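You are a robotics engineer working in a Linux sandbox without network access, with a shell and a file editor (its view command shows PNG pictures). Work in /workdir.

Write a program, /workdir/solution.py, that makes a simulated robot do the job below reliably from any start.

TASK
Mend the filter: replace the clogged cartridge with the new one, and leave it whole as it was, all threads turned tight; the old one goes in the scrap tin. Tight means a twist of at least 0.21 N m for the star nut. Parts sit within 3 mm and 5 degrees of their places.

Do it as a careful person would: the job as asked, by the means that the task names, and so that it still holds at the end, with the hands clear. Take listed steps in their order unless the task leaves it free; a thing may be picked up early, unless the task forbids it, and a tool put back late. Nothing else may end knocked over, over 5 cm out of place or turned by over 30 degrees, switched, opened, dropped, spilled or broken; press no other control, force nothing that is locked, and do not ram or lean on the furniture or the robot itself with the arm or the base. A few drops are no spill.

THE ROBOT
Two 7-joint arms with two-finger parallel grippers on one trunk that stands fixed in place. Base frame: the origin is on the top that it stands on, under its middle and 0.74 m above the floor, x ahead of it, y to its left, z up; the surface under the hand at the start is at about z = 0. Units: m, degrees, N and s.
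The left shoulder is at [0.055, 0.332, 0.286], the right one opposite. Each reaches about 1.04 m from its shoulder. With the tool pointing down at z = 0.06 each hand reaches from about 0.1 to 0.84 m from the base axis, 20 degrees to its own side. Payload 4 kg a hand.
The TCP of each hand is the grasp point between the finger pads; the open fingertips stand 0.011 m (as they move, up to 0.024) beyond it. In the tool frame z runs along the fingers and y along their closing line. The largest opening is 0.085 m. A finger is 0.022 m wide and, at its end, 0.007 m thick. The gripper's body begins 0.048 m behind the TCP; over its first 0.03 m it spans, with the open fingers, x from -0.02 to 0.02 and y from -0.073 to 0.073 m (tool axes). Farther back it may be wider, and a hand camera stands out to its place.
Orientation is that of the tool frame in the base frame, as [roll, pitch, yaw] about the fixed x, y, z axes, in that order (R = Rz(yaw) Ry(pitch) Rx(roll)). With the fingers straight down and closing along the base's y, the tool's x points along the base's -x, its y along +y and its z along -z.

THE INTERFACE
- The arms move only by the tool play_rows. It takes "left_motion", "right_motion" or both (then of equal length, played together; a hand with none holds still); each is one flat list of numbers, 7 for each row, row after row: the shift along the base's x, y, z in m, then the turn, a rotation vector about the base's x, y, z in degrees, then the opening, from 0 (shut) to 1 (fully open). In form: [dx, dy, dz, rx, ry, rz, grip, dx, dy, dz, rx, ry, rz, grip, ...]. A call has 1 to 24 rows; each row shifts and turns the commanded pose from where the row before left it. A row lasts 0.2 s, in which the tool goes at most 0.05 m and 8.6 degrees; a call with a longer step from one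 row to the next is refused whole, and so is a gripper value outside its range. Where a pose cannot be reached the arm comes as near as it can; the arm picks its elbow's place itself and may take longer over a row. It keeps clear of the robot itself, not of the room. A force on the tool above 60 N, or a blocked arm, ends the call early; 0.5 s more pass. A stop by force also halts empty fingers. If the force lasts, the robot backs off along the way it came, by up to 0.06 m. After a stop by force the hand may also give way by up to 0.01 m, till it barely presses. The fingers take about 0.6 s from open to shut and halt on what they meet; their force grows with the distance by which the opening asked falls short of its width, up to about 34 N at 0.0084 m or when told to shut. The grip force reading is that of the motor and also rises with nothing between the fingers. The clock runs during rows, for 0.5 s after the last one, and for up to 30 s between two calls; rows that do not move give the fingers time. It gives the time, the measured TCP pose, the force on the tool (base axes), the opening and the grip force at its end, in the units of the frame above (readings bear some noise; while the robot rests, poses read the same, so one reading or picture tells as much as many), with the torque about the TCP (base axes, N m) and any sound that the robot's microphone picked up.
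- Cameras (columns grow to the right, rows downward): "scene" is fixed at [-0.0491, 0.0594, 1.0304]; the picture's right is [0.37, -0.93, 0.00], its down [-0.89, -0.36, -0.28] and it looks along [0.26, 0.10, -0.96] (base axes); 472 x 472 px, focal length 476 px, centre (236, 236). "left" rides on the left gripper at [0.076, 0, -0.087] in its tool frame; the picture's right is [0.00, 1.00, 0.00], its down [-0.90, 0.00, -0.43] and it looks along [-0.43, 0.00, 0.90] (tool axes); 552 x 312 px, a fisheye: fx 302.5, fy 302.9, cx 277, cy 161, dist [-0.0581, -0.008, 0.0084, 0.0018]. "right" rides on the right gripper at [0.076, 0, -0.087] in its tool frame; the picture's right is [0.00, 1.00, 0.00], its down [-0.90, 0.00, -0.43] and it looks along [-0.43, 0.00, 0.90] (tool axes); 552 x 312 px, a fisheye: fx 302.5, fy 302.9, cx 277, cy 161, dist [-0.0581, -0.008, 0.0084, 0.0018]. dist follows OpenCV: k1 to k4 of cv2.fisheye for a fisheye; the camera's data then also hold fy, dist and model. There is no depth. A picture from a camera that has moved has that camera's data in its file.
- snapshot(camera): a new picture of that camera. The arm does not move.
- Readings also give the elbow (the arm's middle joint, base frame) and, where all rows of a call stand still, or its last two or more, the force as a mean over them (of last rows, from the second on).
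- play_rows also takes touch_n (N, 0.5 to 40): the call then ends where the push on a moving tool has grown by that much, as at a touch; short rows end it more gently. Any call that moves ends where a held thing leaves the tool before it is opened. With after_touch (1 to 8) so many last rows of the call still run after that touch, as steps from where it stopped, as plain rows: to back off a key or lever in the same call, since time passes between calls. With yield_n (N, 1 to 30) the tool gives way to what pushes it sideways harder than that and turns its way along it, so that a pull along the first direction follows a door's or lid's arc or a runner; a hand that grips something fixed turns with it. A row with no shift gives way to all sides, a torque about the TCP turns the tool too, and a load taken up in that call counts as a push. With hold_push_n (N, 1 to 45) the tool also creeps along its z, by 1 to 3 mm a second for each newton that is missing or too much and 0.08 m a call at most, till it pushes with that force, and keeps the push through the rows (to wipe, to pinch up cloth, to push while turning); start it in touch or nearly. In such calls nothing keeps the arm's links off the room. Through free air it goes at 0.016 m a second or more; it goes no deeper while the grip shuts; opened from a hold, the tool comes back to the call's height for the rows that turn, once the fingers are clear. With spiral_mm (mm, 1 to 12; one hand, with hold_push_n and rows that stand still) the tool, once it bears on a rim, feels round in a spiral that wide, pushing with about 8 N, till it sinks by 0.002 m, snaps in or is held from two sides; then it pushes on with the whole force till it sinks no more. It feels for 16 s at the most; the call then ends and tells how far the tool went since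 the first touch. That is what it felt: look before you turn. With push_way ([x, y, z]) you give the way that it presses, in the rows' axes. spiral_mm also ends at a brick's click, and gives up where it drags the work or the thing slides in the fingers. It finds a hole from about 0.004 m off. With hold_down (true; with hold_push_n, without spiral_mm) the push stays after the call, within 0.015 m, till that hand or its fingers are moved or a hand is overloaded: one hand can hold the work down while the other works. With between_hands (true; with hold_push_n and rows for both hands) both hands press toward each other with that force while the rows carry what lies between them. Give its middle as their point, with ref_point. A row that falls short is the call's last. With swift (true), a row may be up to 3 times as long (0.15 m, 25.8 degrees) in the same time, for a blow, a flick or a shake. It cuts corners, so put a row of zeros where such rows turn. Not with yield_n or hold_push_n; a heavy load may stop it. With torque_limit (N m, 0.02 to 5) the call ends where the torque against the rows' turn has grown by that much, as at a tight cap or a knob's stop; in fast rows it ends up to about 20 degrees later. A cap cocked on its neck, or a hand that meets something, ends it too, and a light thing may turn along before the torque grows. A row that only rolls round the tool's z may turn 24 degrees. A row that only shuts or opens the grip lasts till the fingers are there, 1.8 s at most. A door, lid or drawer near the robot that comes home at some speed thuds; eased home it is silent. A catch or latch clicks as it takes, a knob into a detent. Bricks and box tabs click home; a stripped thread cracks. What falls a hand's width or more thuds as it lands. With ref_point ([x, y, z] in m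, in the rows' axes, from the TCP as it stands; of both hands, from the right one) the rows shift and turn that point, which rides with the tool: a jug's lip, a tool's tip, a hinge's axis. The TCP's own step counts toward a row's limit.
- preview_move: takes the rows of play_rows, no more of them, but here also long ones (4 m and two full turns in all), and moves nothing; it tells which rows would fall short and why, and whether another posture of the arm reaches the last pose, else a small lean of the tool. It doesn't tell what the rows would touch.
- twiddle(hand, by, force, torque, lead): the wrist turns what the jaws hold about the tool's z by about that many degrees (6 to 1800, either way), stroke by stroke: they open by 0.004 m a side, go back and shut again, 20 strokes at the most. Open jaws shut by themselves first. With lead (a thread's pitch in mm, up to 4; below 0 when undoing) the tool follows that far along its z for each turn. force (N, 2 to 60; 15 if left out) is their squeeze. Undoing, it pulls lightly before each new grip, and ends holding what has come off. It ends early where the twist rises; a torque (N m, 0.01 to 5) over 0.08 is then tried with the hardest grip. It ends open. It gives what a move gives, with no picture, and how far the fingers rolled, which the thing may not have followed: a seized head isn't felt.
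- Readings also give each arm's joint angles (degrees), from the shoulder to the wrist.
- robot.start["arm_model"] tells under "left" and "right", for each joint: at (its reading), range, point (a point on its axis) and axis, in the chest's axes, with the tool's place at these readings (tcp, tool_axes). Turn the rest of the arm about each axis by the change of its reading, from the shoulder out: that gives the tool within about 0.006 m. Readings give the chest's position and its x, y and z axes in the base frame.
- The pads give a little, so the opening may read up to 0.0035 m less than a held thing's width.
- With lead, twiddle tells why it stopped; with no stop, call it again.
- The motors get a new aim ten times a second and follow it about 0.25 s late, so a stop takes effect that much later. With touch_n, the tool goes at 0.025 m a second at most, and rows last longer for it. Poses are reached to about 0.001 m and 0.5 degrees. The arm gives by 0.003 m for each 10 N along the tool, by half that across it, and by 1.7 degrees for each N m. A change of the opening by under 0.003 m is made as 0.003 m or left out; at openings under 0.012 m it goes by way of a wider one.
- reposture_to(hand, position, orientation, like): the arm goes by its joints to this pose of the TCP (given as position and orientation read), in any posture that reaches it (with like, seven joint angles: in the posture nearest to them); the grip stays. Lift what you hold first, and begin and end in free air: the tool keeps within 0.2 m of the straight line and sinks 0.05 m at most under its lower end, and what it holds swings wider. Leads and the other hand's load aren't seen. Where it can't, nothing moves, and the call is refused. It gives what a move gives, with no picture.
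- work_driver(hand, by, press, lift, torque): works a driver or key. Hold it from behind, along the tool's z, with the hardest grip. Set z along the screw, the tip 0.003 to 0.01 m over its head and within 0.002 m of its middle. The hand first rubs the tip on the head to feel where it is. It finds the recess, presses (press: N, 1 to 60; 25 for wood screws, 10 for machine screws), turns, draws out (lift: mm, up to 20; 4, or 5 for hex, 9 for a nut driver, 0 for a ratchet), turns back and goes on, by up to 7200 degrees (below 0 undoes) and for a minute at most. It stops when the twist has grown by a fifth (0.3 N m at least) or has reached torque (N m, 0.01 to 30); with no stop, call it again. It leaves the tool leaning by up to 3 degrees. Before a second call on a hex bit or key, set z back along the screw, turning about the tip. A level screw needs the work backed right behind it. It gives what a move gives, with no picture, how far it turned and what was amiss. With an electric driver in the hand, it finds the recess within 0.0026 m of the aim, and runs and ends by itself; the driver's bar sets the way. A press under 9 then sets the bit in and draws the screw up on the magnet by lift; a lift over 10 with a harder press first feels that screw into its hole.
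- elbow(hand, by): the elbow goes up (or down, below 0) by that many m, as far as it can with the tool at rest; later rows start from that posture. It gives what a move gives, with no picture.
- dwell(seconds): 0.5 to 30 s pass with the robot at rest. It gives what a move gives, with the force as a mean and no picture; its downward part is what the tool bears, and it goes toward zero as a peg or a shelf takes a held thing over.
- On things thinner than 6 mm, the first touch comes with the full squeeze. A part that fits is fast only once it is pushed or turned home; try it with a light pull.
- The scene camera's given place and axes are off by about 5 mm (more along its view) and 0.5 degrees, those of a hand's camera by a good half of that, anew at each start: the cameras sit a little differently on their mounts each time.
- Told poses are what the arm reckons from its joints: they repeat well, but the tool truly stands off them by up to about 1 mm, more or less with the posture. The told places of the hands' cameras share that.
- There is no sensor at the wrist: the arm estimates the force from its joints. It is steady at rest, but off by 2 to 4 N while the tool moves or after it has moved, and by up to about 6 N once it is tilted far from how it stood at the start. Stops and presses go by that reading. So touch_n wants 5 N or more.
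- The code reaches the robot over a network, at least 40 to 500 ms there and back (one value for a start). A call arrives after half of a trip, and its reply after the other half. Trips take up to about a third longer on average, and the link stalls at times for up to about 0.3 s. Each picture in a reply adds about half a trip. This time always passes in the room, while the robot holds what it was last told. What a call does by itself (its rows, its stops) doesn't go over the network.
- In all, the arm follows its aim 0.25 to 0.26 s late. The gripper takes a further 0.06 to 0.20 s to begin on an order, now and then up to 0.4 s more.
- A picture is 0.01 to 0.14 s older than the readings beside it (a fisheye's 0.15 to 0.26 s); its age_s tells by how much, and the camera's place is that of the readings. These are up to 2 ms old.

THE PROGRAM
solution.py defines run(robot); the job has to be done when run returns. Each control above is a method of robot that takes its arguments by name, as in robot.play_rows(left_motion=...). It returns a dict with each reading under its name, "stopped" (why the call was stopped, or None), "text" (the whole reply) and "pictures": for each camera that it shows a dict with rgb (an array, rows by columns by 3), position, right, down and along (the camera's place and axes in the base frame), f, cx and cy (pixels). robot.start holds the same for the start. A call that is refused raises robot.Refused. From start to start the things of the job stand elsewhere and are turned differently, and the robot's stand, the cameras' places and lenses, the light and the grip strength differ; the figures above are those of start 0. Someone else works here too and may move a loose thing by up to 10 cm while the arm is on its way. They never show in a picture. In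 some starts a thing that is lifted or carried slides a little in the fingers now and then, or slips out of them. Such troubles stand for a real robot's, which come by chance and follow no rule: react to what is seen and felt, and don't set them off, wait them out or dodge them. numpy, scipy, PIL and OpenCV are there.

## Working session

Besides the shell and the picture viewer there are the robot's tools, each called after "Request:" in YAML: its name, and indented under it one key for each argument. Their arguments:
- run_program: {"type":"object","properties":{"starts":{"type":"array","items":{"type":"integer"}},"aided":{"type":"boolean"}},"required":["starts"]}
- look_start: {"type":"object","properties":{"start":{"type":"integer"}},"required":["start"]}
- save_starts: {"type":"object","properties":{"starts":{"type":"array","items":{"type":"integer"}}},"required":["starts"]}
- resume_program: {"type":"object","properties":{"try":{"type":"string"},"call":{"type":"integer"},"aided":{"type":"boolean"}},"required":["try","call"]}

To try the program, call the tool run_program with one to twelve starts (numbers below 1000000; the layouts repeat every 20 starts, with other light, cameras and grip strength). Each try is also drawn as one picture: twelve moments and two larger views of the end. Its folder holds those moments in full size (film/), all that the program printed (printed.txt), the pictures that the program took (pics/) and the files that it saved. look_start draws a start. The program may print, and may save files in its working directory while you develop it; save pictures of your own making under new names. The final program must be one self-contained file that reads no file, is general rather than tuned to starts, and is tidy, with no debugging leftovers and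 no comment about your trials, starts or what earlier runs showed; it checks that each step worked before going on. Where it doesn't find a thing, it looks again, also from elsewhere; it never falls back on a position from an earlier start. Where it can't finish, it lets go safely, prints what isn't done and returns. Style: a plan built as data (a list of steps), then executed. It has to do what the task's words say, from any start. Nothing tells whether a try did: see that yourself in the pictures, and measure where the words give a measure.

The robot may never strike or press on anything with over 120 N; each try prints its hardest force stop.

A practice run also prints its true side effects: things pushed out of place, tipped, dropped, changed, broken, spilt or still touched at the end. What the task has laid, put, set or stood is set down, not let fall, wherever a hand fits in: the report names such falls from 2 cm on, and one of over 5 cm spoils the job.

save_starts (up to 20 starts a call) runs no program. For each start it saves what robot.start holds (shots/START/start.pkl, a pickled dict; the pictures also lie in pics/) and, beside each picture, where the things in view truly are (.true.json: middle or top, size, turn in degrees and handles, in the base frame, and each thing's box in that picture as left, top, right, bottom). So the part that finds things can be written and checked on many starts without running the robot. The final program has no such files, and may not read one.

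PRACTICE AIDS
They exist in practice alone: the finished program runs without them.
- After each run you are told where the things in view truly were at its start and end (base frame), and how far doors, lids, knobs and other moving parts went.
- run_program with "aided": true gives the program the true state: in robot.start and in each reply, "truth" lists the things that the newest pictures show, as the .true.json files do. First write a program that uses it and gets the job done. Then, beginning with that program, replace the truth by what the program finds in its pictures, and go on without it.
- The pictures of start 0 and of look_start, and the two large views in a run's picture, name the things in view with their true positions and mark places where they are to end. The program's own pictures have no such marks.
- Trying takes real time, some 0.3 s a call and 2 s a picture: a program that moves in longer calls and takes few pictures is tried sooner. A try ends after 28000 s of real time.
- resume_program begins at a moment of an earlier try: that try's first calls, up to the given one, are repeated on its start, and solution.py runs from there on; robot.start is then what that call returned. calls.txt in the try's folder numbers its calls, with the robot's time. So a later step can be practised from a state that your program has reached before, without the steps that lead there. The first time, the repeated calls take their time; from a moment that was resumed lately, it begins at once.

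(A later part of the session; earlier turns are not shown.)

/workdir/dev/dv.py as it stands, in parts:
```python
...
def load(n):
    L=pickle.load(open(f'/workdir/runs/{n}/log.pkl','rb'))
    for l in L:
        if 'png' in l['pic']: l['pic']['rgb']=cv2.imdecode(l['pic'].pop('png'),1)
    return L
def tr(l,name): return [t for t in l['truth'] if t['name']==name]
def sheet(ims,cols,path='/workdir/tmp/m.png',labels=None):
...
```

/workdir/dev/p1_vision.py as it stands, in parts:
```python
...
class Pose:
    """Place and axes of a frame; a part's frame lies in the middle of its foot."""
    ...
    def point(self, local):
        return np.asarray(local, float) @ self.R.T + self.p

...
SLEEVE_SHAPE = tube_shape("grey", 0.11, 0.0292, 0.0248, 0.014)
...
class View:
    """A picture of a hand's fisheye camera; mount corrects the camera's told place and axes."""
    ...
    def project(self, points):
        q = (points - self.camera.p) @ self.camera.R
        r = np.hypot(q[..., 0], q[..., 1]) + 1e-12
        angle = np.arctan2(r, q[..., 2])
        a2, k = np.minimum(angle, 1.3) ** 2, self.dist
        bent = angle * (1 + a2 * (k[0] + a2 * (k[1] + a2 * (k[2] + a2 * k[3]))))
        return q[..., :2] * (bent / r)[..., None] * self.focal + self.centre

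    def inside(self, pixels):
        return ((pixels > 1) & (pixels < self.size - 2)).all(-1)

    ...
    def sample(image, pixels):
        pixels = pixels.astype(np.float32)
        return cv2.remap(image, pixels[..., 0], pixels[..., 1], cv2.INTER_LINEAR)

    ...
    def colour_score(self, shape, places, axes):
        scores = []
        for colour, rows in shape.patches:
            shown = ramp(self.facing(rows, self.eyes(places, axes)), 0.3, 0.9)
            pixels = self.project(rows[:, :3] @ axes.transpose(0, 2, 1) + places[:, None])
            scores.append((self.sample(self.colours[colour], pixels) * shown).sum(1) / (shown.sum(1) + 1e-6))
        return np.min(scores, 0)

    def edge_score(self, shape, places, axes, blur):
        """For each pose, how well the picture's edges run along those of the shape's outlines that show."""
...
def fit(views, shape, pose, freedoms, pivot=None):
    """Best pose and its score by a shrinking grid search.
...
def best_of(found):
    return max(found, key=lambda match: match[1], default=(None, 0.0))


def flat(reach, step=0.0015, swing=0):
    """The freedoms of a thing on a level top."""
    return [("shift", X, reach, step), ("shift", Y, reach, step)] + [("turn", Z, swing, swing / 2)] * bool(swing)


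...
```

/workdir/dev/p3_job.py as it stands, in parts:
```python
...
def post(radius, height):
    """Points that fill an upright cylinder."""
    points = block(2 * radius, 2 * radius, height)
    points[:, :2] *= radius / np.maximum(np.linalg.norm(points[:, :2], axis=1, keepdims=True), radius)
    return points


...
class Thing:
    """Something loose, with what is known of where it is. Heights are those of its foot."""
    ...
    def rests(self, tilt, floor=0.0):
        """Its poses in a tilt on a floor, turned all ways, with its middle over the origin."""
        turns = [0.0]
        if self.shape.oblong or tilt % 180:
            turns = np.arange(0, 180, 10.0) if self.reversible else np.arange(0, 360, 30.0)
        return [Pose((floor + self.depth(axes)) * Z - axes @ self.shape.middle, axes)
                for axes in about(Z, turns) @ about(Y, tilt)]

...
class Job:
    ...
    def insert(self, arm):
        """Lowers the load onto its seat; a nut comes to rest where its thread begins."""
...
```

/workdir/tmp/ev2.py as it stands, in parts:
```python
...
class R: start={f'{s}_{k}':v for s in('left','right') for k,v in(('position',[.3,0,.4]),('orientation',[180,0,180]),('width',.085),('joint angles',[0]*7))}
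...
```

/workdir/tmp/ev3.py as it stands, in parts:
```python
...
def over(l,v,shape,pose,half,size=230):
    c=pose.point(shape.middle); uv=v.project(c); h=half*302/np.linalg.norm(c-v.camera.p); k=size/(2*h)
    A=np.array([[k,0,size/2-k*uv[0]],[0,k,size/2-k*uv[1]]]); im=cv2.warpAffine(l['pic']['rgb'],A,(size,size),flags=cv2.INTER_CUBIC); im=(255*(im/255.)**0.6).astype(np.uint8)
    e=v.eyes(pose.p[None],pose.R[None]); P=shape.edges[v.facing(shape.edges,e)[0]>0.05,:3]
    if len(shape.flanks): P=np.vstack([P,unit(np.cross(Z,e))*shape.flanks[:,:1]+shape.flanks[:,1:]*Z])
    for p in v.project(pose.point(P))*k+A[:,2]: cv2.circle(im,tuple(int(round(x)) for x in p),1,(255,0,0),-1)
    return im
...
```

```bash
cd /workdir; sed -n 280,315p dev/p3_job.py; echo ------; cat dev/p9_debug.py; echo -----; cat dev/t4.py; echo ----; cat dev/dv.py dev/lg.sh dev/sl.py; echo ----; cat tmp/ev5.py; echo ---; cat tmp/ev2.py; echo ---; cat tmp/ev3.py
```

```text
        raise Trouble(f"the {thing.name} is nowhere to be seen")

    # ------------------------------------------------------------ room to move

    def note_wood(self, view):
        pixels = view.project(self.cells)
        self.wood = np.maximum(self.wood, view.sample(view.colours["wood"], pixels) * view.inside(pixels))

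    def solids(self, leave_out):
        return np.vstack([TRUNK_HULL, self.filter.point(BASE_HULL)]
                         + [thing.pose.point(thing.hull) for thing in self.things
                            if thing is not leave_out and thing.pose is not None])

    def obstacles(self, leave_out, floor=0.0):
        """All known things above a floor, and whatever hides the bench, taken to rise steeply from its outline."""
        hidden = cv2.morphologyEx(np.uint8(self.wood < 0.5), cv2.MORPH_OPEN, np.ones((3, 3), np.uint8))
        heights = np.minimum(0.022 * cv2.distanceTransform(hidden, cv2.DIST_L2, 5), 0.3)
        points = np.vstack([(self.cells + heights[..., None] * Z)[hidden > 0], self.solids(leave_out)])
        return cKDTree(points[points[:, 2] > floor + 0.003])

    @staticmethod
    def room(arm, obstacles, places, heading, lean, balls):
        """For each place of the TCP, the smaller of its gap to other things and its reserve of reach."""
        gaps, _ = obstacles.query(places[..., None, :] + balls[:, :3] @ tool_axes(heading, lean).T,
                                  distance_upper_bound=0.1)
        return np.minimum(np.minimum((gaps - balls[:, 3]).min(-1), 1.5 * arm.reach(places, heading, lean)), 0.05)

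    @staticmethod
    def can_bring(arm, part, goal):
        return max(arm.reach(goal + part.hold * Z, heading, 0) for heading in HEADINGS) > 0.004

    def choose_grasp(self, part, goal):
        """The arm, heading and lean with the most room; for a fallen part, one from which it can be stood up."""
        obstacles, options = self.obstacles(part, part.floor), []
        fallen = part.pose.tilt > 20
        headings = part.pose.yaw + np.array([0, 180]) if part.has_heading else HEADINGS
------


# ---- development wrapper
import pickle as _pk, traceback as _tb, builtins as _bi, time as _tm
_run=run; _LOG=[]; _F=None; _S={'q':1,'t':0,'truth':[],'n':0,'job':None}
def _w(*a): print(*a,file=_F); _F.flush()
def _r(v,k=1000,d=1): return np.round(np.array(v,float)*k,d).tolist()
class _Robot:
    def __init__(s,r):
        s._r=r; s.start=r.start; s.Refused=r.Refused
        for n in ('play_rows','snapshot','twiddle','dwell','preview_move','reposture_to','elbow'): setattr(s,n,s._mk(n))
    def _mk(s,n):
        def f(**k):
            r=getattr(s._r,n)(**k); _S['n']+=1
            if 'time_s' in r: _S['t']=r['time_s']
            if 'left_elbow' in r:
                _S['ey']=max(_S.get('ey',0),r['left_elbow'][1]); _S['ez']=min(_S.get('ez',1),r['left_elbow'][2],r['right_elbow'][2]); _S['q1']=max(_S.get('q1',0),abs(r['right_joint angles'][0]),abs(r['left_joint angles'][0]))
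            for x in r:
                if 'sound' in x and r[x]: _w('   SOUND #%d'%_S['n'],r[x])
            if n=='snapshot':
                h=k['camera']; _S['truth']=r.get('truth',[]); j=_S['job']; a=j.arms[h]
                pic=dict(r['pictures'][h]); pic['png']=cv2.imencode('.png',pic.pop('rgb'))[1]
                _LOG.append(dict(tag=[x.name for x in _tb.extract_stack()][-4:-2],hand=h,pic=pic,truth=_S['truth'],p=a.tool.p,R=a.tool.R,w=a.width,mount=a.mount,t=_S['t'],load=a.load and a.load.name,held=a.held and (a.held.p.copy(),a.held.R.copy()),n=_S['n']))
            elif n=='play_rows':
                h='left' if 'left_motion' in k else 'right'; o={x:y for x,y in k.items() if 'motion' not in x}
                if (o and list(o)!=['torque_limit'] and not _S.get('q')) or (r['stopped'] and (not o or not _S.get('q'))) or _S.get('v'): _w('   #%d %.0fs'%(_S['n'],_S['t']),h[0],o,_r(r[h+'_position']),'F',r[h+'_contact_force'],'Tz',r[h+'_ft_torque'][2],'w',r[h+'_width'],(r['stopped'] or '')[:110], r['text'][:200].split('\n')[0] if 'spiral_mm' in o else '')
            elif 'hand' in k: _w('   #%d %.0fs'%(_S['n'],_S['t']),n,r.get('stopped'),r.get('fingers rolled'),r.get('strokes'),_r(r[k['hand']+'_position']),_r(r[k['hand']+'_joint angles'],1,0))
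            return r
        return f
_NAMES={'head':'filter head','sleeve':'clear sleeve'}
def _err(thing,pose):
    n=_NAMES.get(thing.name,'star nut' if 'nut' in thing.name else thing.name)
    T=[t for t in _S['truth'] if t['name']==n]
    if pose is None: return ''
    if not T: return 'tilt ?/%.0f'%pose.tilt
    c=pose.point(thing.shape.middle); t=min(T,key=lambda t:np.linalg.norm(c-t['centre']))
    return 'err %s tilt %s/%.0f'%(_r(c-t['centre'],d=0),t['tilt'],pose.tilt)+(' yaw %.1f'%wrap(pose.yaw-t['yaw'],180) if thing.shape.oblong else '')
_fit=fit
def fit(*a,**k):
    r=_fit(*a,**k); _S.setdefault('sc',[]).append(round(r[1],2)); return r
def _wrap(name,after=None,C=Job):
    f=getattr(C,name); st=isinstance(C.__dict__[name],staticmethod)
    def g(self,*a,**k):
        if not after: _w('%s %s #%d %.0fs'%(name,[getattr(x,'name',getattr(x,'side',x)) for x in a[:1] if not isinstance(x,np.ndarray)],_S['n'],_S['t']))
        _S['sc']=[]
        r=f(*a,**k) if st else f(self,*a,**k)
        if after: after(self,r,*a)
        return r
    setattr(C,name,g)
for _n in ('find_filter','calibrate','find_loose_things','hunt','pick','set_down','insert','unscrew','run_down','tighten','free_hands','give_up'): _wrap(_n)
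_wrap('sight',lambda j,r,t,*a:_w('  sight[%d]'%(len(_LOG)-1),t.name[:9],int(r),_S['sc'][:1],max(_S['sc']),t.pose and _r(t.middle,d=0),_err(t,t.pose)))
_wrap('between_fingers',lambda j,r,a,t:_w('  between[%d]'%(len(_LOG)-1),_S['sc'],_err(t,r)))
_wrap('check_hold',lambda a,r:_w('  hold[%d]'%(len(_LOG)-1),_S['sc'],_r(a.held.p,d=0),'lean %.0f'%upright_lean(a.held.R),_err(a.load,a.tool@a.held),_r(a.joints,1,0)),Arm)
_wrap('choose_grasp',lambda j,r,*a:_w('  grasp',r[0].side,round(r[1]),r[2]))
_wrap('choose_release',lambda j,r,*a:_w('  release',_r(r[0],d=0),r[1:]))
_wrap('land',lambda a,r,*x:_w('  land',_r(r),_r(a.joints,1,0)),Arm)
_wrap('calibrate',lambda j,r,s:_w('  mount',_r(j.arms[s].mount),_r(j.filter.p),round(j.filter.yaw,2),_err(j.head,j.head.pose)))
_wrap('agree',lambda j,r,t,g,v:_w('  agree[%d]'%(len(_LOG)-1),len(v),'views %.2f'%r[1],_r(r[0].point(t.shape.middle),d=0),_err(t,r[0])))
_wrap('tighten',lambda j,r,t:_w('  nut',_S['sc'],_r(t.pose.p),_err(t,t.pose)))
_wrap('find_loose_things',lambda j,r:_w('  loose',_r(j.tin.pose.p,d=0),_r(j.new.pose.p,d=0)))
_init=Job.__init__
def _i(self,r): _init(self,r); _S['job']=self
Job.__init__=_i
_ti=Trouble.__init__
def _t(self,*a): _ti(self,*a); _w('TROUBLE #%d %.0fs'%(_S['n'],_S['t']),*a)
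Trouble.__init__=_t
def run(robot):
    global _F
    _F=open('log.txt','w'); t0=_tm.process_time()
    try: _run(_Robot(robot))
    except Exception: _w(_tb.format_exc()); print(_tb.format_exc()[-500:])
    finally:
        _w('END',_S['n'],'calls',_S['t'],'s; cpu',round(_tm.process_time()-t0),'elbow y,z',_S.get('ey'),_S.get('ez'),'q1',_S.get('q1')); _pk.dump(_LOG,open('log.pkl','wb')); _F.close()
-----


# recovery test: the whole job, with the jaws opened on purpose during chosen carries
_travel=Arm.travel; _T={'n':0}
def _tr(self,xy,heading,z=0.0):
    if self.load and abs(upright_lean(self.held.R))<20:
        key=(self.load.name,'on' if np.linalg.norm(np.asarray(xy)-_S['job'].seat_of(self.load).xy)<0.01 else 'off')
        if key in _T['drop']:
            _T['drop'].remove(key); self.lift(); d=np.append(xy-self.aim.xy,0); k=_T['rng'].uniform(0.55,0.9) if key[1]=='off' else _T['rng'].uniform(0.0,0.4)
            rows=self.line(self.aim.p+k*d,step=0.022); self.grip=1.0; rows+=self.line(self.aim.p+0.03*unit(d),step=0.022)
            _w('DROP',key); self.play(rows+self.still(2))
    _travel(self,xy,heading,z)
Arm.travel=_tr
_run0=run
def run(robot):
    seed=int(abs(robot.start['right_position'][0])*1e4+abs(robot.start['left_position'][1])*1e5); _T['rng']=np.random.default_rng(seed)
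    _T['drop']=list(DROPS); _run0(robot)
----
import pickle,sys,time
from sol import *
np.set_printoptions(precision=2,suppress=True,linewidth=200)
def load(n):
    L=pickle.load(open(f'/workdir/runs/{n}/log.pkl','rb'))
    for l in L:
        if 'png' in l['pic']: l['pic']['rgb']=cv2.imdecode(l['pic'].pop('png'),1)
    return L
def tr(l,name): return [t for t in l['truth'] if t['name']==name]
def sheet(ims,cols,path='/workdir/tmp/m.png',labels=None):
    h=max(i.shape[0] for i in ims); w=max(i.shape[1] for i in ims)
    M=np.zeros((h*((len(ims)+cols-1)//cols),w*cols,3),np.uint8)
    for k,i in enumerate(ims):
        if i.ndim==2: i=np.dstack([i]*3)
        i=np.ascontiguousarray(np.clip(i,0,255).astype(np.uint8))
        if labels: cv2.putText(i,str(labels[k]),(2,11),cv2.FONT_HERSHEY_PLAIN,0.9,(255,255,0),1)
        M[(k//cols)*h:(k//cols)*h+i.shape[0],(k%cols)*w:(k%cols)*w+i.shape[1]]=i
    cv2.imwrite(path,M[...,::-1])
def draw(rgb,v,shape,pose,sc=3,crop=True):
    im=cv2.resize((255*(rgb/255.)**0.7).astype(np.uint8),None,fx=sc,fy=sc,interpolation=cv2.INTER_CUBIC)
    P=pose.point(shape.edges[:,:3]); sh=((shape.edges[:,6:]@pose.R.T)*(v.camera.p-P)).sum(1)>=0
    uv=(v.project(P[sh])+0.5)*sc-0.5
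    for p in uv: cv2.circle(im,tuple(int(round(x)) for x in p),1,(255,0,0),-1)
    if crop:
        lo=np.maximum(uv.min(0)-25,0).astype(int); hi=(uv.max(0)+25).astype(int); im=im[lo[1]:hi[1],lo[0]:hi[0]]
    return im
SH={'star nut':NUT_SHAPE,'filter head':HEAD_SHAPE,'clear sleeve':SLEEVE_SHAPE,'clogged cartridge':OLD_SHAPE,'new cartridge':NEW_SHAPE}
def near(runs,name,maxd=0.1):
    for n in runs:
        for i,l in enumerate(load(n)):
            if not l['mount'].any(): continue
            for t in tr(l,name):
                c=np.array(t['centre']); top=c[2]+t['size'][2]/2
                if np.linalg.norm(c[:2]-l['p'][:2])<0.02 and l['p'][2]-top<maxd:
                    yield n,i,l,t,Pose.upright(c,c[2]-t['size'][2]/2,t['yaw'])
#!/bin/sh
sed 's/stopped in row/stop/; s/(\(right\|left\) hand): the force on the tool changed.*//; s/\.0\b//g; s/, /,/g' /workdir/runs/$1/log.txt | cut -c1-${2:-165}
import sys,pickle,numpy as np,cv2
sys.path.insert(0,'/workdir/dev')
from dv import *
L=load(sys.argv[1]); cols=int(sys.argv[2]); sc=float(sys.argv[3]); idx=[int(x) for x in sys.argv[4:]]
sheet([cv2.resize(L[i]['pic']['rgb'],None,fx=sc,fy=sc,interpolation=cv2.INTER_AREA if sc<1 else cv2.INTER_CUBIC) for i in idx],cols,labels=[f"{i} {L[i]['tag']} {L[i]['t']:.0f}s" for i in idx])
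----
import sys,re; sys.path.insert(0,'/workdir/dev'); sys.path.insert(0,'/workdir/tmp')
from ev2 import *; from ev3 import over
def state(n,name):
    L=load(n); J=job(L); p={t.name:t for t in J.things}[name]
    t0=[float(re.search(r'(\d+)s',x)[1]) for x in open(f'/workdir/runs/{n}/log.txt') if 'TROUBLE' in x and name+' slipped' in x][0]
    H=[i for i,l in enumerate(L) if l['t']>t0 and l['tag'][-2]=='hunt']
    last={}
    for l in L[:H[0]+1]:
        for k in {t['name'] for t in l['truth']}:
            T=tr(l,k)
            if k!='star nut' or len(T)==2: last[k]=T
    for th in J.things[:-1]:
        T=last[TN(th)]; t=sorted(T,key=lambda t:t['centre'][2])[0 if th is J.nuts[0] else -1]; c=np.array(t['centre'])
        th.pose=Pose.upright(c,c[2]-th.shape.middle[2],t['yaw']); th.fitted=J.on_seat(th,th.pose)
    p.fitted=False; T=[t for i in H[:6] for t in tr(L[i],TN(p)) if t['centre'][2]<0.12]
    return L,J,p,H,np.array(T[0]['centre']) if T else np.zeros(3)
CASES=[('024_start67','sleeve'),('024_start70','sleeve'),('024_start66','new cartridge'),('024_start65','new cartridge'),('024_start69','right star nut'),('024_start62','sleeve')]
if __name__=='__main__':
    ims=[];lab=[]
    for n,name in CASES[:5]:
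        L,J,p,H,c=state(n,name); print(n,name,c)
        for i in H[:4]:
            v=View(L[i]['pic'],L[i]['mount'])
            M=sorted([m for t in p.tilts for m in J.matches(p,v,*BENCH,t)],key=lambda m:-m[1])[:4]
            b=best_of([fit([v],p.shape,Pose(r.p+c*[1,1,0],r.R),flat(0.003,swing=6)) for t in p.tilts for r in p.rests(t)])
            print('  ',i,'true %.2f'%b[1],[(np.round(g.point(p.shape.middle)[:2],2).tolist(),round(s,2)) for g,s in M])
            if i in H[:2]: ims.append(over(L[i],v,p.shape,b[0],0.1,200)); lab.append('%s %d %.2f'%(n[-2:],i,b[1]))
    sheet(ims,5,labels=lab)
---
# offline: guesses in the high views and agreement of the close views, on the drop test's pictures
import sys,re,time; sys.path.insert(0,'/workdir/dev')
from dv import *
class R: start={f'{s}_{k}':v for s in('left','right') for k,v in(('position',[.3,0,.4]),('orientation',[180,0,180]),('width',.085),('joint angles',[0]*7))}
TN=lambda p:{'head':'filter head','sleeve':'clear sleeve'}.get(p.name,'star nut' if 'nut' in p.name else p.name)
def job(L):
    J=Job(R); t=[t for l in L[:9] for t in l['truth']]
    g=lambda n:[x for x in t if x['name']==n]
    J.filter=Pose.upright(g('filter head')[0]['centre'],0,90)
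    for p in J.things:
        if p.fitted: p.pose=J.seat_of(p)
    tin=(g('scrap tin')+g('flt scrap'))[0]; J.tin.pose=Pose.upright(tin.get('centre',tin.get('top')),0,tin['yaw']); J.new.pose=Pose.upright(g('new cartridge')[0]['centre'],0)
    m=[l['mount'] for l in L if l['mount'].any()][0]
    for l in L[:9]: J.note_wood(View(l['pic'],m if l['hand']=='right' else l['mount']))
    for frame,hull in [(J.filter,BASE_HULL)]+[(t.pose,t.hull) for t in (J.tin,J.new)]:
        local=frame.inverse().point(J.cells)[...,:2]; J.wood[(abs(local)<abs(hull[:,:2]).max(0)+0.012).all(-1)]=1
    return J
if __name__=='__main__':
  ims=[];lab=[]
  for n in sys.argv[1:]:
    L=load(n); J=job(L); by={p.name:p for p in J.things}
    for line in open(f'/workdir/runs/{n}/log.txt'):
        m=re.match(r'DROP (.*) (lift|travel) .*-> \((\[.*\]), (\d+), .*pic (\d+)',line)
        if not m: continue
        p=by[m[1]]; c=np.array(eval(m[3])); tilt=int(m[4]); i=int(m[5]); p.fitted=False
        if c[2]<0: continue
        V=[View(l['pic'],l['mount']) for l in L[i:i+4] if l['tag'][-1]=='shot']; t0=time.time(); out=[]; hit=None
        for v in V[:2]:
            G=J.guesses(p,v,*BENCH); d=[np.linalg.norm(g.point(p.shape.middle)-c) for g in G]
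            k=[j for j,x in enumerate(d) if x<0.04]; out.append('%s/%d'%(k[0] if k else '-',len(G)))
            if k and hit is None: hit=G[k[0]],v
        t1=time.time()
        if hit:
            pose,s=J.agree(p,hit[0],[hit[1]]+V[2:]); out+=['score %.2f tilt %.0f err'%(s,pose.tilt),np.round(1000*(pose.point(p.shape.middle)-c)).astype(int)]
            p.pose=pose; p.fitted=J.on_seat(p,pose)
        else: p.pose=Pose.upright(c,0)
        print(n[-2:],p.name[:11],tilt,c,*out,int(p.fitted)*'seat','%.0f+%.0fs'%(t1-t0,time.time()-t1),flush=True)
---
import sys; sys.path.insert(0,'/workdir/dev'); sys.path.insert(0,'/workdir/tmp')
from dv import *
def over(l,v,shape,pose,half,size=230):
    c=pose.point(shape.middle); uv=v.project(c); h=half*302/np.linalg.norm(c-v.camera.p); k=size/(2*h)
    A=np.array([[k,0,size/2-k*uv[0]],[0,k,size/2-k*uv[1]]]); im=cv2.warpAffine(l['pic']['rgb'],A,(size,size),flags=cv2.INTER_CUBIC); im=(255*(im/255.)**0.6).astype(np.uint8)
    e=v.eyes(pose.p[None],pose.R[None]); P=shape.edges[v.facing(shape.edges,e)[0]>0.05,:3]
    if len(shape.flanks): P=np.vstack([P,unit(np.cross(Z,e))*shape.flanks[:,:1]+shape.flanks[:,1:]*Z])
    for p in v.project(pose.point(P))*k+A[:,2]: cv2.circle(im,tuple(int(round(x)) for x in p),1,(255,0,0),-1)
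    return im
if __name__=='__main__':
    nut=star_nut('r',0); ims=[];lab=[]
    for n,idx in (('022_start65',(30,31,58)),('022_start69',(22,)),('017_start46',(22,23,76,73)),('022_start66',(30,32,33)),('017_start40',())):
        L=load(n)
        for i in idx:
            l=L[i]; v=View(l['pic'],l['mount']); T=tr(l,'star nut'); t=min(T,key=lambda t:(t['tilt']!=180,t['centre'][2])); c=np.array(t['centre']); S=[]
            for tilt in (0,180):
                r=nut.rests(tilt)[0]; S.append(fit([v],NUT_SHAPE,Pose(r.p+c*[1,1,0],r.R),flat(0.003)))
            ims.append(over(l,v,NUT_SHAPE,S[t['tilt']==180][0],0.021)); lab.append('%s:%d t%d up %.2f inv %.2f'%(n[-2:],i,t['tilt'],S[0][1],S[1][1]))
    L=load('022_start65'); sl=Thing('s',SLEEVE_SHAPE,post(.029,.11))
    l=L[70]; v=View(l['pic'],l['mount']); c=np.array(tr(l,'clear sleeve')[0]['centre'])
    p,s=best_of([fit([v],SLEEVE_SHAPE,Pose(r.p+c*[1,1,0],r.R),flat(0.003,swing=6)) for r in sl.rests(90)]); ims.append(over(l,v,SLEEVE_SHAPE,p,0.07)); lab.append('%.2f col %.2f'%(s,v.colour_score(SLEEVE_SHAPE,p.p[None],p.R[None])[0]))
    sheet(ims,6,labels=lab)
```

```bash
cd /workdir; ls runs | tail -40; ls runs/024_start67 | head
```

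```text
014_start32
014_start33
014_start35
014_start36
015_start35
016_start35
017_start40
017_start41
017_start42
017_start43
017_start44
017_start45
017_start46
017_start47
017_start48
017_start49
017_start50
017_start52
018_start45
019_start45
020_start45
021_start62
021_start65
021_start66
021_start67
021_start69
021_start70
022_start62
022_start65
022_start66
022_start67
022_start69
022_start70
023_start62
024_start62
024_start65
024_start66
024_start67
024_start69
024_start70
calls.txt
film
film.png
log.pkl
log.txt
pics
printed.txt
solution.py
```

View /workdir/tmp/m.png

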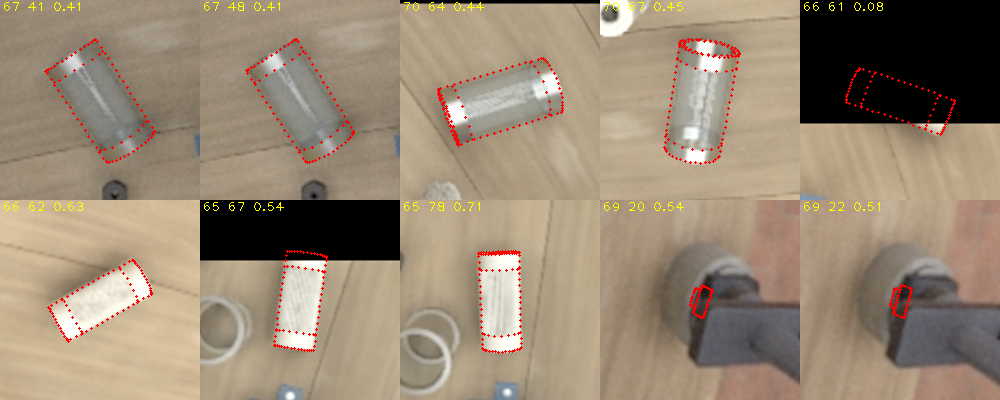

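```bash
cd /workdir; cat > tmp/ev6.py <<'E'
import sys,re,glob,os; sys.path.insert(0,'/workdir/dev'); sys.path.insert(0,'/workdir/tmp')
from ev2 import *; from ev3 import over
import pickle
# collect all views that show a fallen part (truth)
out=[]
for n in sorted(os.path.basename(p) for p in glob.glob('/workdir/runs/0[12]*_start*')):
    if int(n[:3])<14 or not os.path.exists(f'/workdir/runs/{n}/log.pkl'): continue
    try: L=load(n)
    except Exception as e: print(n,e); continue
    for i,l in enumerate(L):
        for t in l['truth']:
            if t['name'] in('clear sleeve','new cartridge','clogged cartridge') and t.get('tilt',0)>45 and t['centre'][2]>0:
                out.append((n,i,t['name'],t['tilt'],np.round(t['centre'],3).tolist(),round(l['p'][2],2)))
from collections import defaultdict
D=defaultdict(list)
for n,i,name,tilt,c,z in out: D[n,name,tilt,tuple(np.round(c,2))].append((i,z))
for k,v in D.items(): print(k[0],k[1],k[2],[float(x) for x in k[3]],[(i,float(z)) for i,z in v][:14])
E
python tmp/ev6.py | cut -c1-260
```

```text
017_start44 new cartridge 90 [0.4, 0.08, 0.02] [(50, 0.42), (51, 0.31), (52, 0.31), (53, 0.31), (54, 0.15), (55, 0.31), (56, 0.15), (57, 0.31), (58, 0.15), (59, 0.31), (60, 0.15), (61, 0.31), (62, 0.15), (63, 0.31)]
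022_start62 new cartridge 90 [0.21, -0.2, 0.02] [(12, 0.42), (13, 0.42), (14, 0.22), (15, 0.22), (16, 0.31), (17, 0.23), (18, 0.18), (19, 0.31), (20, 0.42), (21, 0.42), (22, 0.22), (23, 0.22), (24, 0.31), (25, 0.23)]
022_start65 new cartridge 90 [0.44, -0.11, 0.02] [(20, 0.42), (21, 0.42), (22, 0.22), (23, 0.22), (24, 0.31), (25, 0.23), (26, 0.18), (27, 0.31), (28, 0.42), (29, 0.42), (30, 0.22), (31, 0.22), (32, 0.31), (33, 0.23)]
022_start65 new cartridge 90 [0.43, -0.06, 0.02] [(36, 0.42), (37, 0.42), (38, 0.22), (39, 0.22), (40, 0.31), (41, 0.21), (42, 0.16), (43, 0.31)]
022_start65 new cartridge 90 [0.45, 0.02, 0.02] [(44, 0.42), (45, 0.42), (46, 0.22), (47, 0.22), (48, 0.31), (49, 0.07), (50, 0.02), (51, 0.31), (52, 0.42), (53, 0.42), (54, 0.22), (55, 0.22), (56, 0.31), (57, 0.19)]
022_start65 clear sleeve 90 [0.32, -0.42, 0.03] [(68, 0.42), (69, 0.42), (70, 0.22), (71, 0.22), (72, 0.31), (73, 0.19), (74, 0.14), (75, 0.31), (76, 0.42), (77, 0.42), (78, 0.22), (79, 0.22)]
022_start65 clogged cartridge 90 [0.32, -0.1, 0.02] [(76, 0.42), (77, 0.42), (78, 0.22), (79, 0.22)]
022_start66 new cartridge 90 [0.47, -0.14, 0.02] [(20, 0.42), (21, 0.42), (22, 0.22), (23, 0.22), (24, 0.31), (25, 0.23), (26, 0.18), (27, 0.31), (28, 0.42), (29, 0.42), (30, 0.22), (31, 0.22), (32, 0.31), (33, 0.08)]
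022_start67 new cartridge 90 [0.36, -0.1, 0.02] [(12, 0.42), (13, 0.42), (14, 0.22), (15, 0.22), (16, 0.31), (17, 0.23), (18, 0.18), (19, 0.31), (20, 0.42), (21, 0.42), (22, 0.22), (23, 0.22), (24, 0.31), (25, 0.23)]
022_start69 new cartridge 90 [0.4, -0.08, 0.02] [(12, 0.42), (13, 0.42), (14, 0.22), (15, 0.22), (16, 0.31), (17, 0.23), (18, 0.18), (19, 0.31), (20, 0.42), (21, 0.42), (22, 0.22), (23, 0.22), (24, 0.31), (25, 0.24)]
022_start70 clogged cartridge 90 [0.48, 0.01, 0.02] [(78, 0.42), (79, 0.42), (80, 0.22), (81, 0.22)]
024_start62 clear sleeve 90 [0.76, 0.25, 0.03] [(41, 0.42), (42, 0.25), (43, 0.25), (44, 0.42), (45, 0.42), (46, 0.25), (47, 0.25), (48, 0.25), (49, 0.42), (50, 0.25), (51, 0.25), (52, 0.42), (53, 0.42), (54, 0.25)]
024_start65 new cartridge 90 [0.38, -0.09, 0.02] [(67, 0.42), (68, 0.25), (69, 0.25), (70, 0.25), (71, 0.25), (72, 0.25), (73, 0.25), (74, 0.25), (75, 0.31), (76, 0.08), (77, 0.03), (78, 0.42), (79, 0.25), (80, 0.25)]
024_start66 new cartridge 90 [0.31, -0.41, 0.02] [(61, 0.42), (62, 0.42), (63, 0.42), (64, 0.42), (65, 0.42), (66, 0.42), (67, 0.42), (68, 0.25), (69, 0.25), (70, 0.25), (71, 0.25), (72, 0.25), (73, 0.25), (74, 0.42)]
024_start67 clear sleeve 90 [0.24, -0.14, 0.03] [(41, 0.42), (42, 0.25), (43, 0.25), (44, 0.25), (45, 0.25), (46, 0.25), (47, 0.25), (48, 0.42), (49, 0.25), (50, 0.25), (51, 0.25), (52, 0.25), (53, 0.25), (54, 0.25)]
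024_start70 clear sleeve 90 [0.27, -0.32, 0.03] [(64, 0.42), (65, 0.25), (66, 0.25), (67, 0.42), (68, 0.25), (69, 0.25), (70, 0.25), (71, 0.25), (72, 0.42), (73, 0.42), (74, 0.25), (75, 0.25), (76, 0.25), (77, 0.25)]
024_start70 clear sleeve 90 [0.27, -0.31, 0.03] [(78, 0.42), (79, 0.25), (80, 0.25), (81, 0.42), (82, 0.42), (83, 0.25), (84, 0.25), (85, 0.25), (86, 0.25), (87, 0.42), (88, 0.25), (89, 0.25), (90, 0.25), (91, 0.25)]
024_start70 clear sleeve 90 [0.24, -0.41, 0.03] [(95, 0.25)]
024_start70 clear sleeve 90 [0.23, -0.44, 0.03] [(96, 0.42), (97, 0.25), (98, 0.25), (99, 0.42), (100, 0.25), (101, 0.25), (102, 0.25), (103, 0.25), (104, 0.42), (105, 0.25), (106, 0.25), (107, 0.25), (108, 0.25), (109, 0.42)]
```

```bash
cd /workdir; cat > tmp/ev7.py <<'E'
import sys,re,glob,os; sys.path.insert(0,'/workdir/dev'); sys.path.insert(0,'/workdir/tmp')
from ev2 import *; from ev3 import over
sl=Thing('s',SLEEVE_SHAPE,post(.029,.11)); ims=[];lab=[]
for n,idx in (('022_start65',(68,69,70,71,72,73,74,76,77)),('024_start67',(41,42,43,44,45,46)),('024_start70',(64,65,66,67,68,72,73,78,96))):
    L=load(n)
    for i in idx:
        l=L[i]; v=View(l['pic'],l['mount']); c=np.array(tr(l,'clear sleeve')[0]['centre'])
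        if not v.inside(v.project(c)): continue
        p,s=best_of([fit([v],SLEEVE_SHAPE,Pose(r.p+c*[1,1,0],r.R),flat(0.003,swing=6)) for r in sl.rests(90)])
        P=p.p[None],p.R[None]
        rows=SLEEVE_SHAPE.patches[0][1]; 
        body=p.point(np.mgrid[0:1,-0.02:0.021:0.005,0.02:0.091:0.01].reshape(3,-1).T)
        halo=p.point(np.array([[0,y,z] for y in(-0.04,0.04) for z in np.arange(0.01,0.11,0.01)]))
        t=lambda q:np.median(v.sample(v.tones,v.project(q)[None])[0],0)
        w=lambda q,k:v.sample(v.colours[k],v.project(q)[None]).mean()
        print(n[-2:],i,'z%.2f'%l['p'][2],'s %.2f e2 %.2f e.8 %.2f col %.2f'%(s,v.edge_score(SLEEVE_SHAPE,*P,2.0)[0],v.edge_score(SLEEVE_SHAPE,*P,0.8)[0],v.colour_score(SLEEVE_SHAPE,*P)[0]),'d',t(body)-t(halo),'wood %.2f/%.2f grey %.2f/%.2f'%(w(body,'wood'),w(halo,'wood'),w(body,'grey'),w(halo,'grey')))
        ims.append(over(l,v,SLEEVE_SHAPE,p,0.085,200)); lab.append('%s %d %.2f'%(n[-2:],i,s))
sheet(ims,6,labels=lab)
E
python tmp/ev7.py
```

```text
65 69 z0.42 s 0.49 e2 0.33 e.8 0.36 col 0.66 d [ 0.13 -0.34 -0.01] wood 0.06/1.00 grey 0.95/0.00
65 70 z0.22 s 0.52 e2 0.37 e.8 0.32 col 1.00 d [ 0.07 -0.35 -0.01] wood 0.00/1.00 grey 1.00/0.00
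65 71 z0.22 s 0.51 e2 0.34 e.8 0.33 col 0.89 d [ 0.   -0.36 -0.01] wood 0.00/1.00 grey 1.00/0.00
65 77 z0.42 s 0.42 e2 0.27 e.8 0.33 col 0.47 d [-0.07 -0.29 -0.01] wood 0.15/1.00 grey 0.87/0.00
67 41 z0.42 s 0.41 e2 0.21 e.8 0.21 col 0.99 d [ 0.05 -0.32 -0.  ] wood 0.00/1.00 grey 1.00/0.00
67 42 z0.25 s 0.40 e2 0.17 e.8 0.21 col 0.95 d [ 0.26 -0.09  0.  ] wood 0.00/0.43 grey 1.00/0.59
67 44 z0.25 s 0.54 e2 0.40 e.8 0.40 col 0.67 d [ 0.34 -0.2  -0.01] wood 0.12/0.79 grey 0.90/0.30
70 64 z0.42 s 0.44 e2 0.22 e.8 0.24 col 0.99 d [ 0.08 -0.35 -0.01] wood 0.00/1.00 grey 1.00/0.00
70 67 z0.42 s 0.45 e2 0.23 e.8 0.29 col 0.83 d [ 0.09 -0.35 -0.01] wood 0.01/1.00 grey 0.99/0.00
70 72 z0.42 s 0.43 e2 0.20 e.8 0.24 col 0.94 d [ 0.16 -0.37 -0.01] wood 0.00/0.87 grey 1.00/0.00
70 73 z0.42 s 0.52 e2 0.24 e.8 0.32 col 1.00 d [ 0.07 -0.32 -0.01] wood 0.00/1.00 grey 1.00/0.00
70 78 z0.42 s 0.49 e2 0.27 e.8 0.31 col 0.90 d [ 0.11 -0.35 -0.01] wood 0.00/1.00 grey 1.00/0.00
70 96 z0.42 s 0.48 e2 0.23 e.8 0.28 col 1.00 d [ 0.09 -0.32 -0.01] wood 0.00/1.00 grey 1.00/0.00
```

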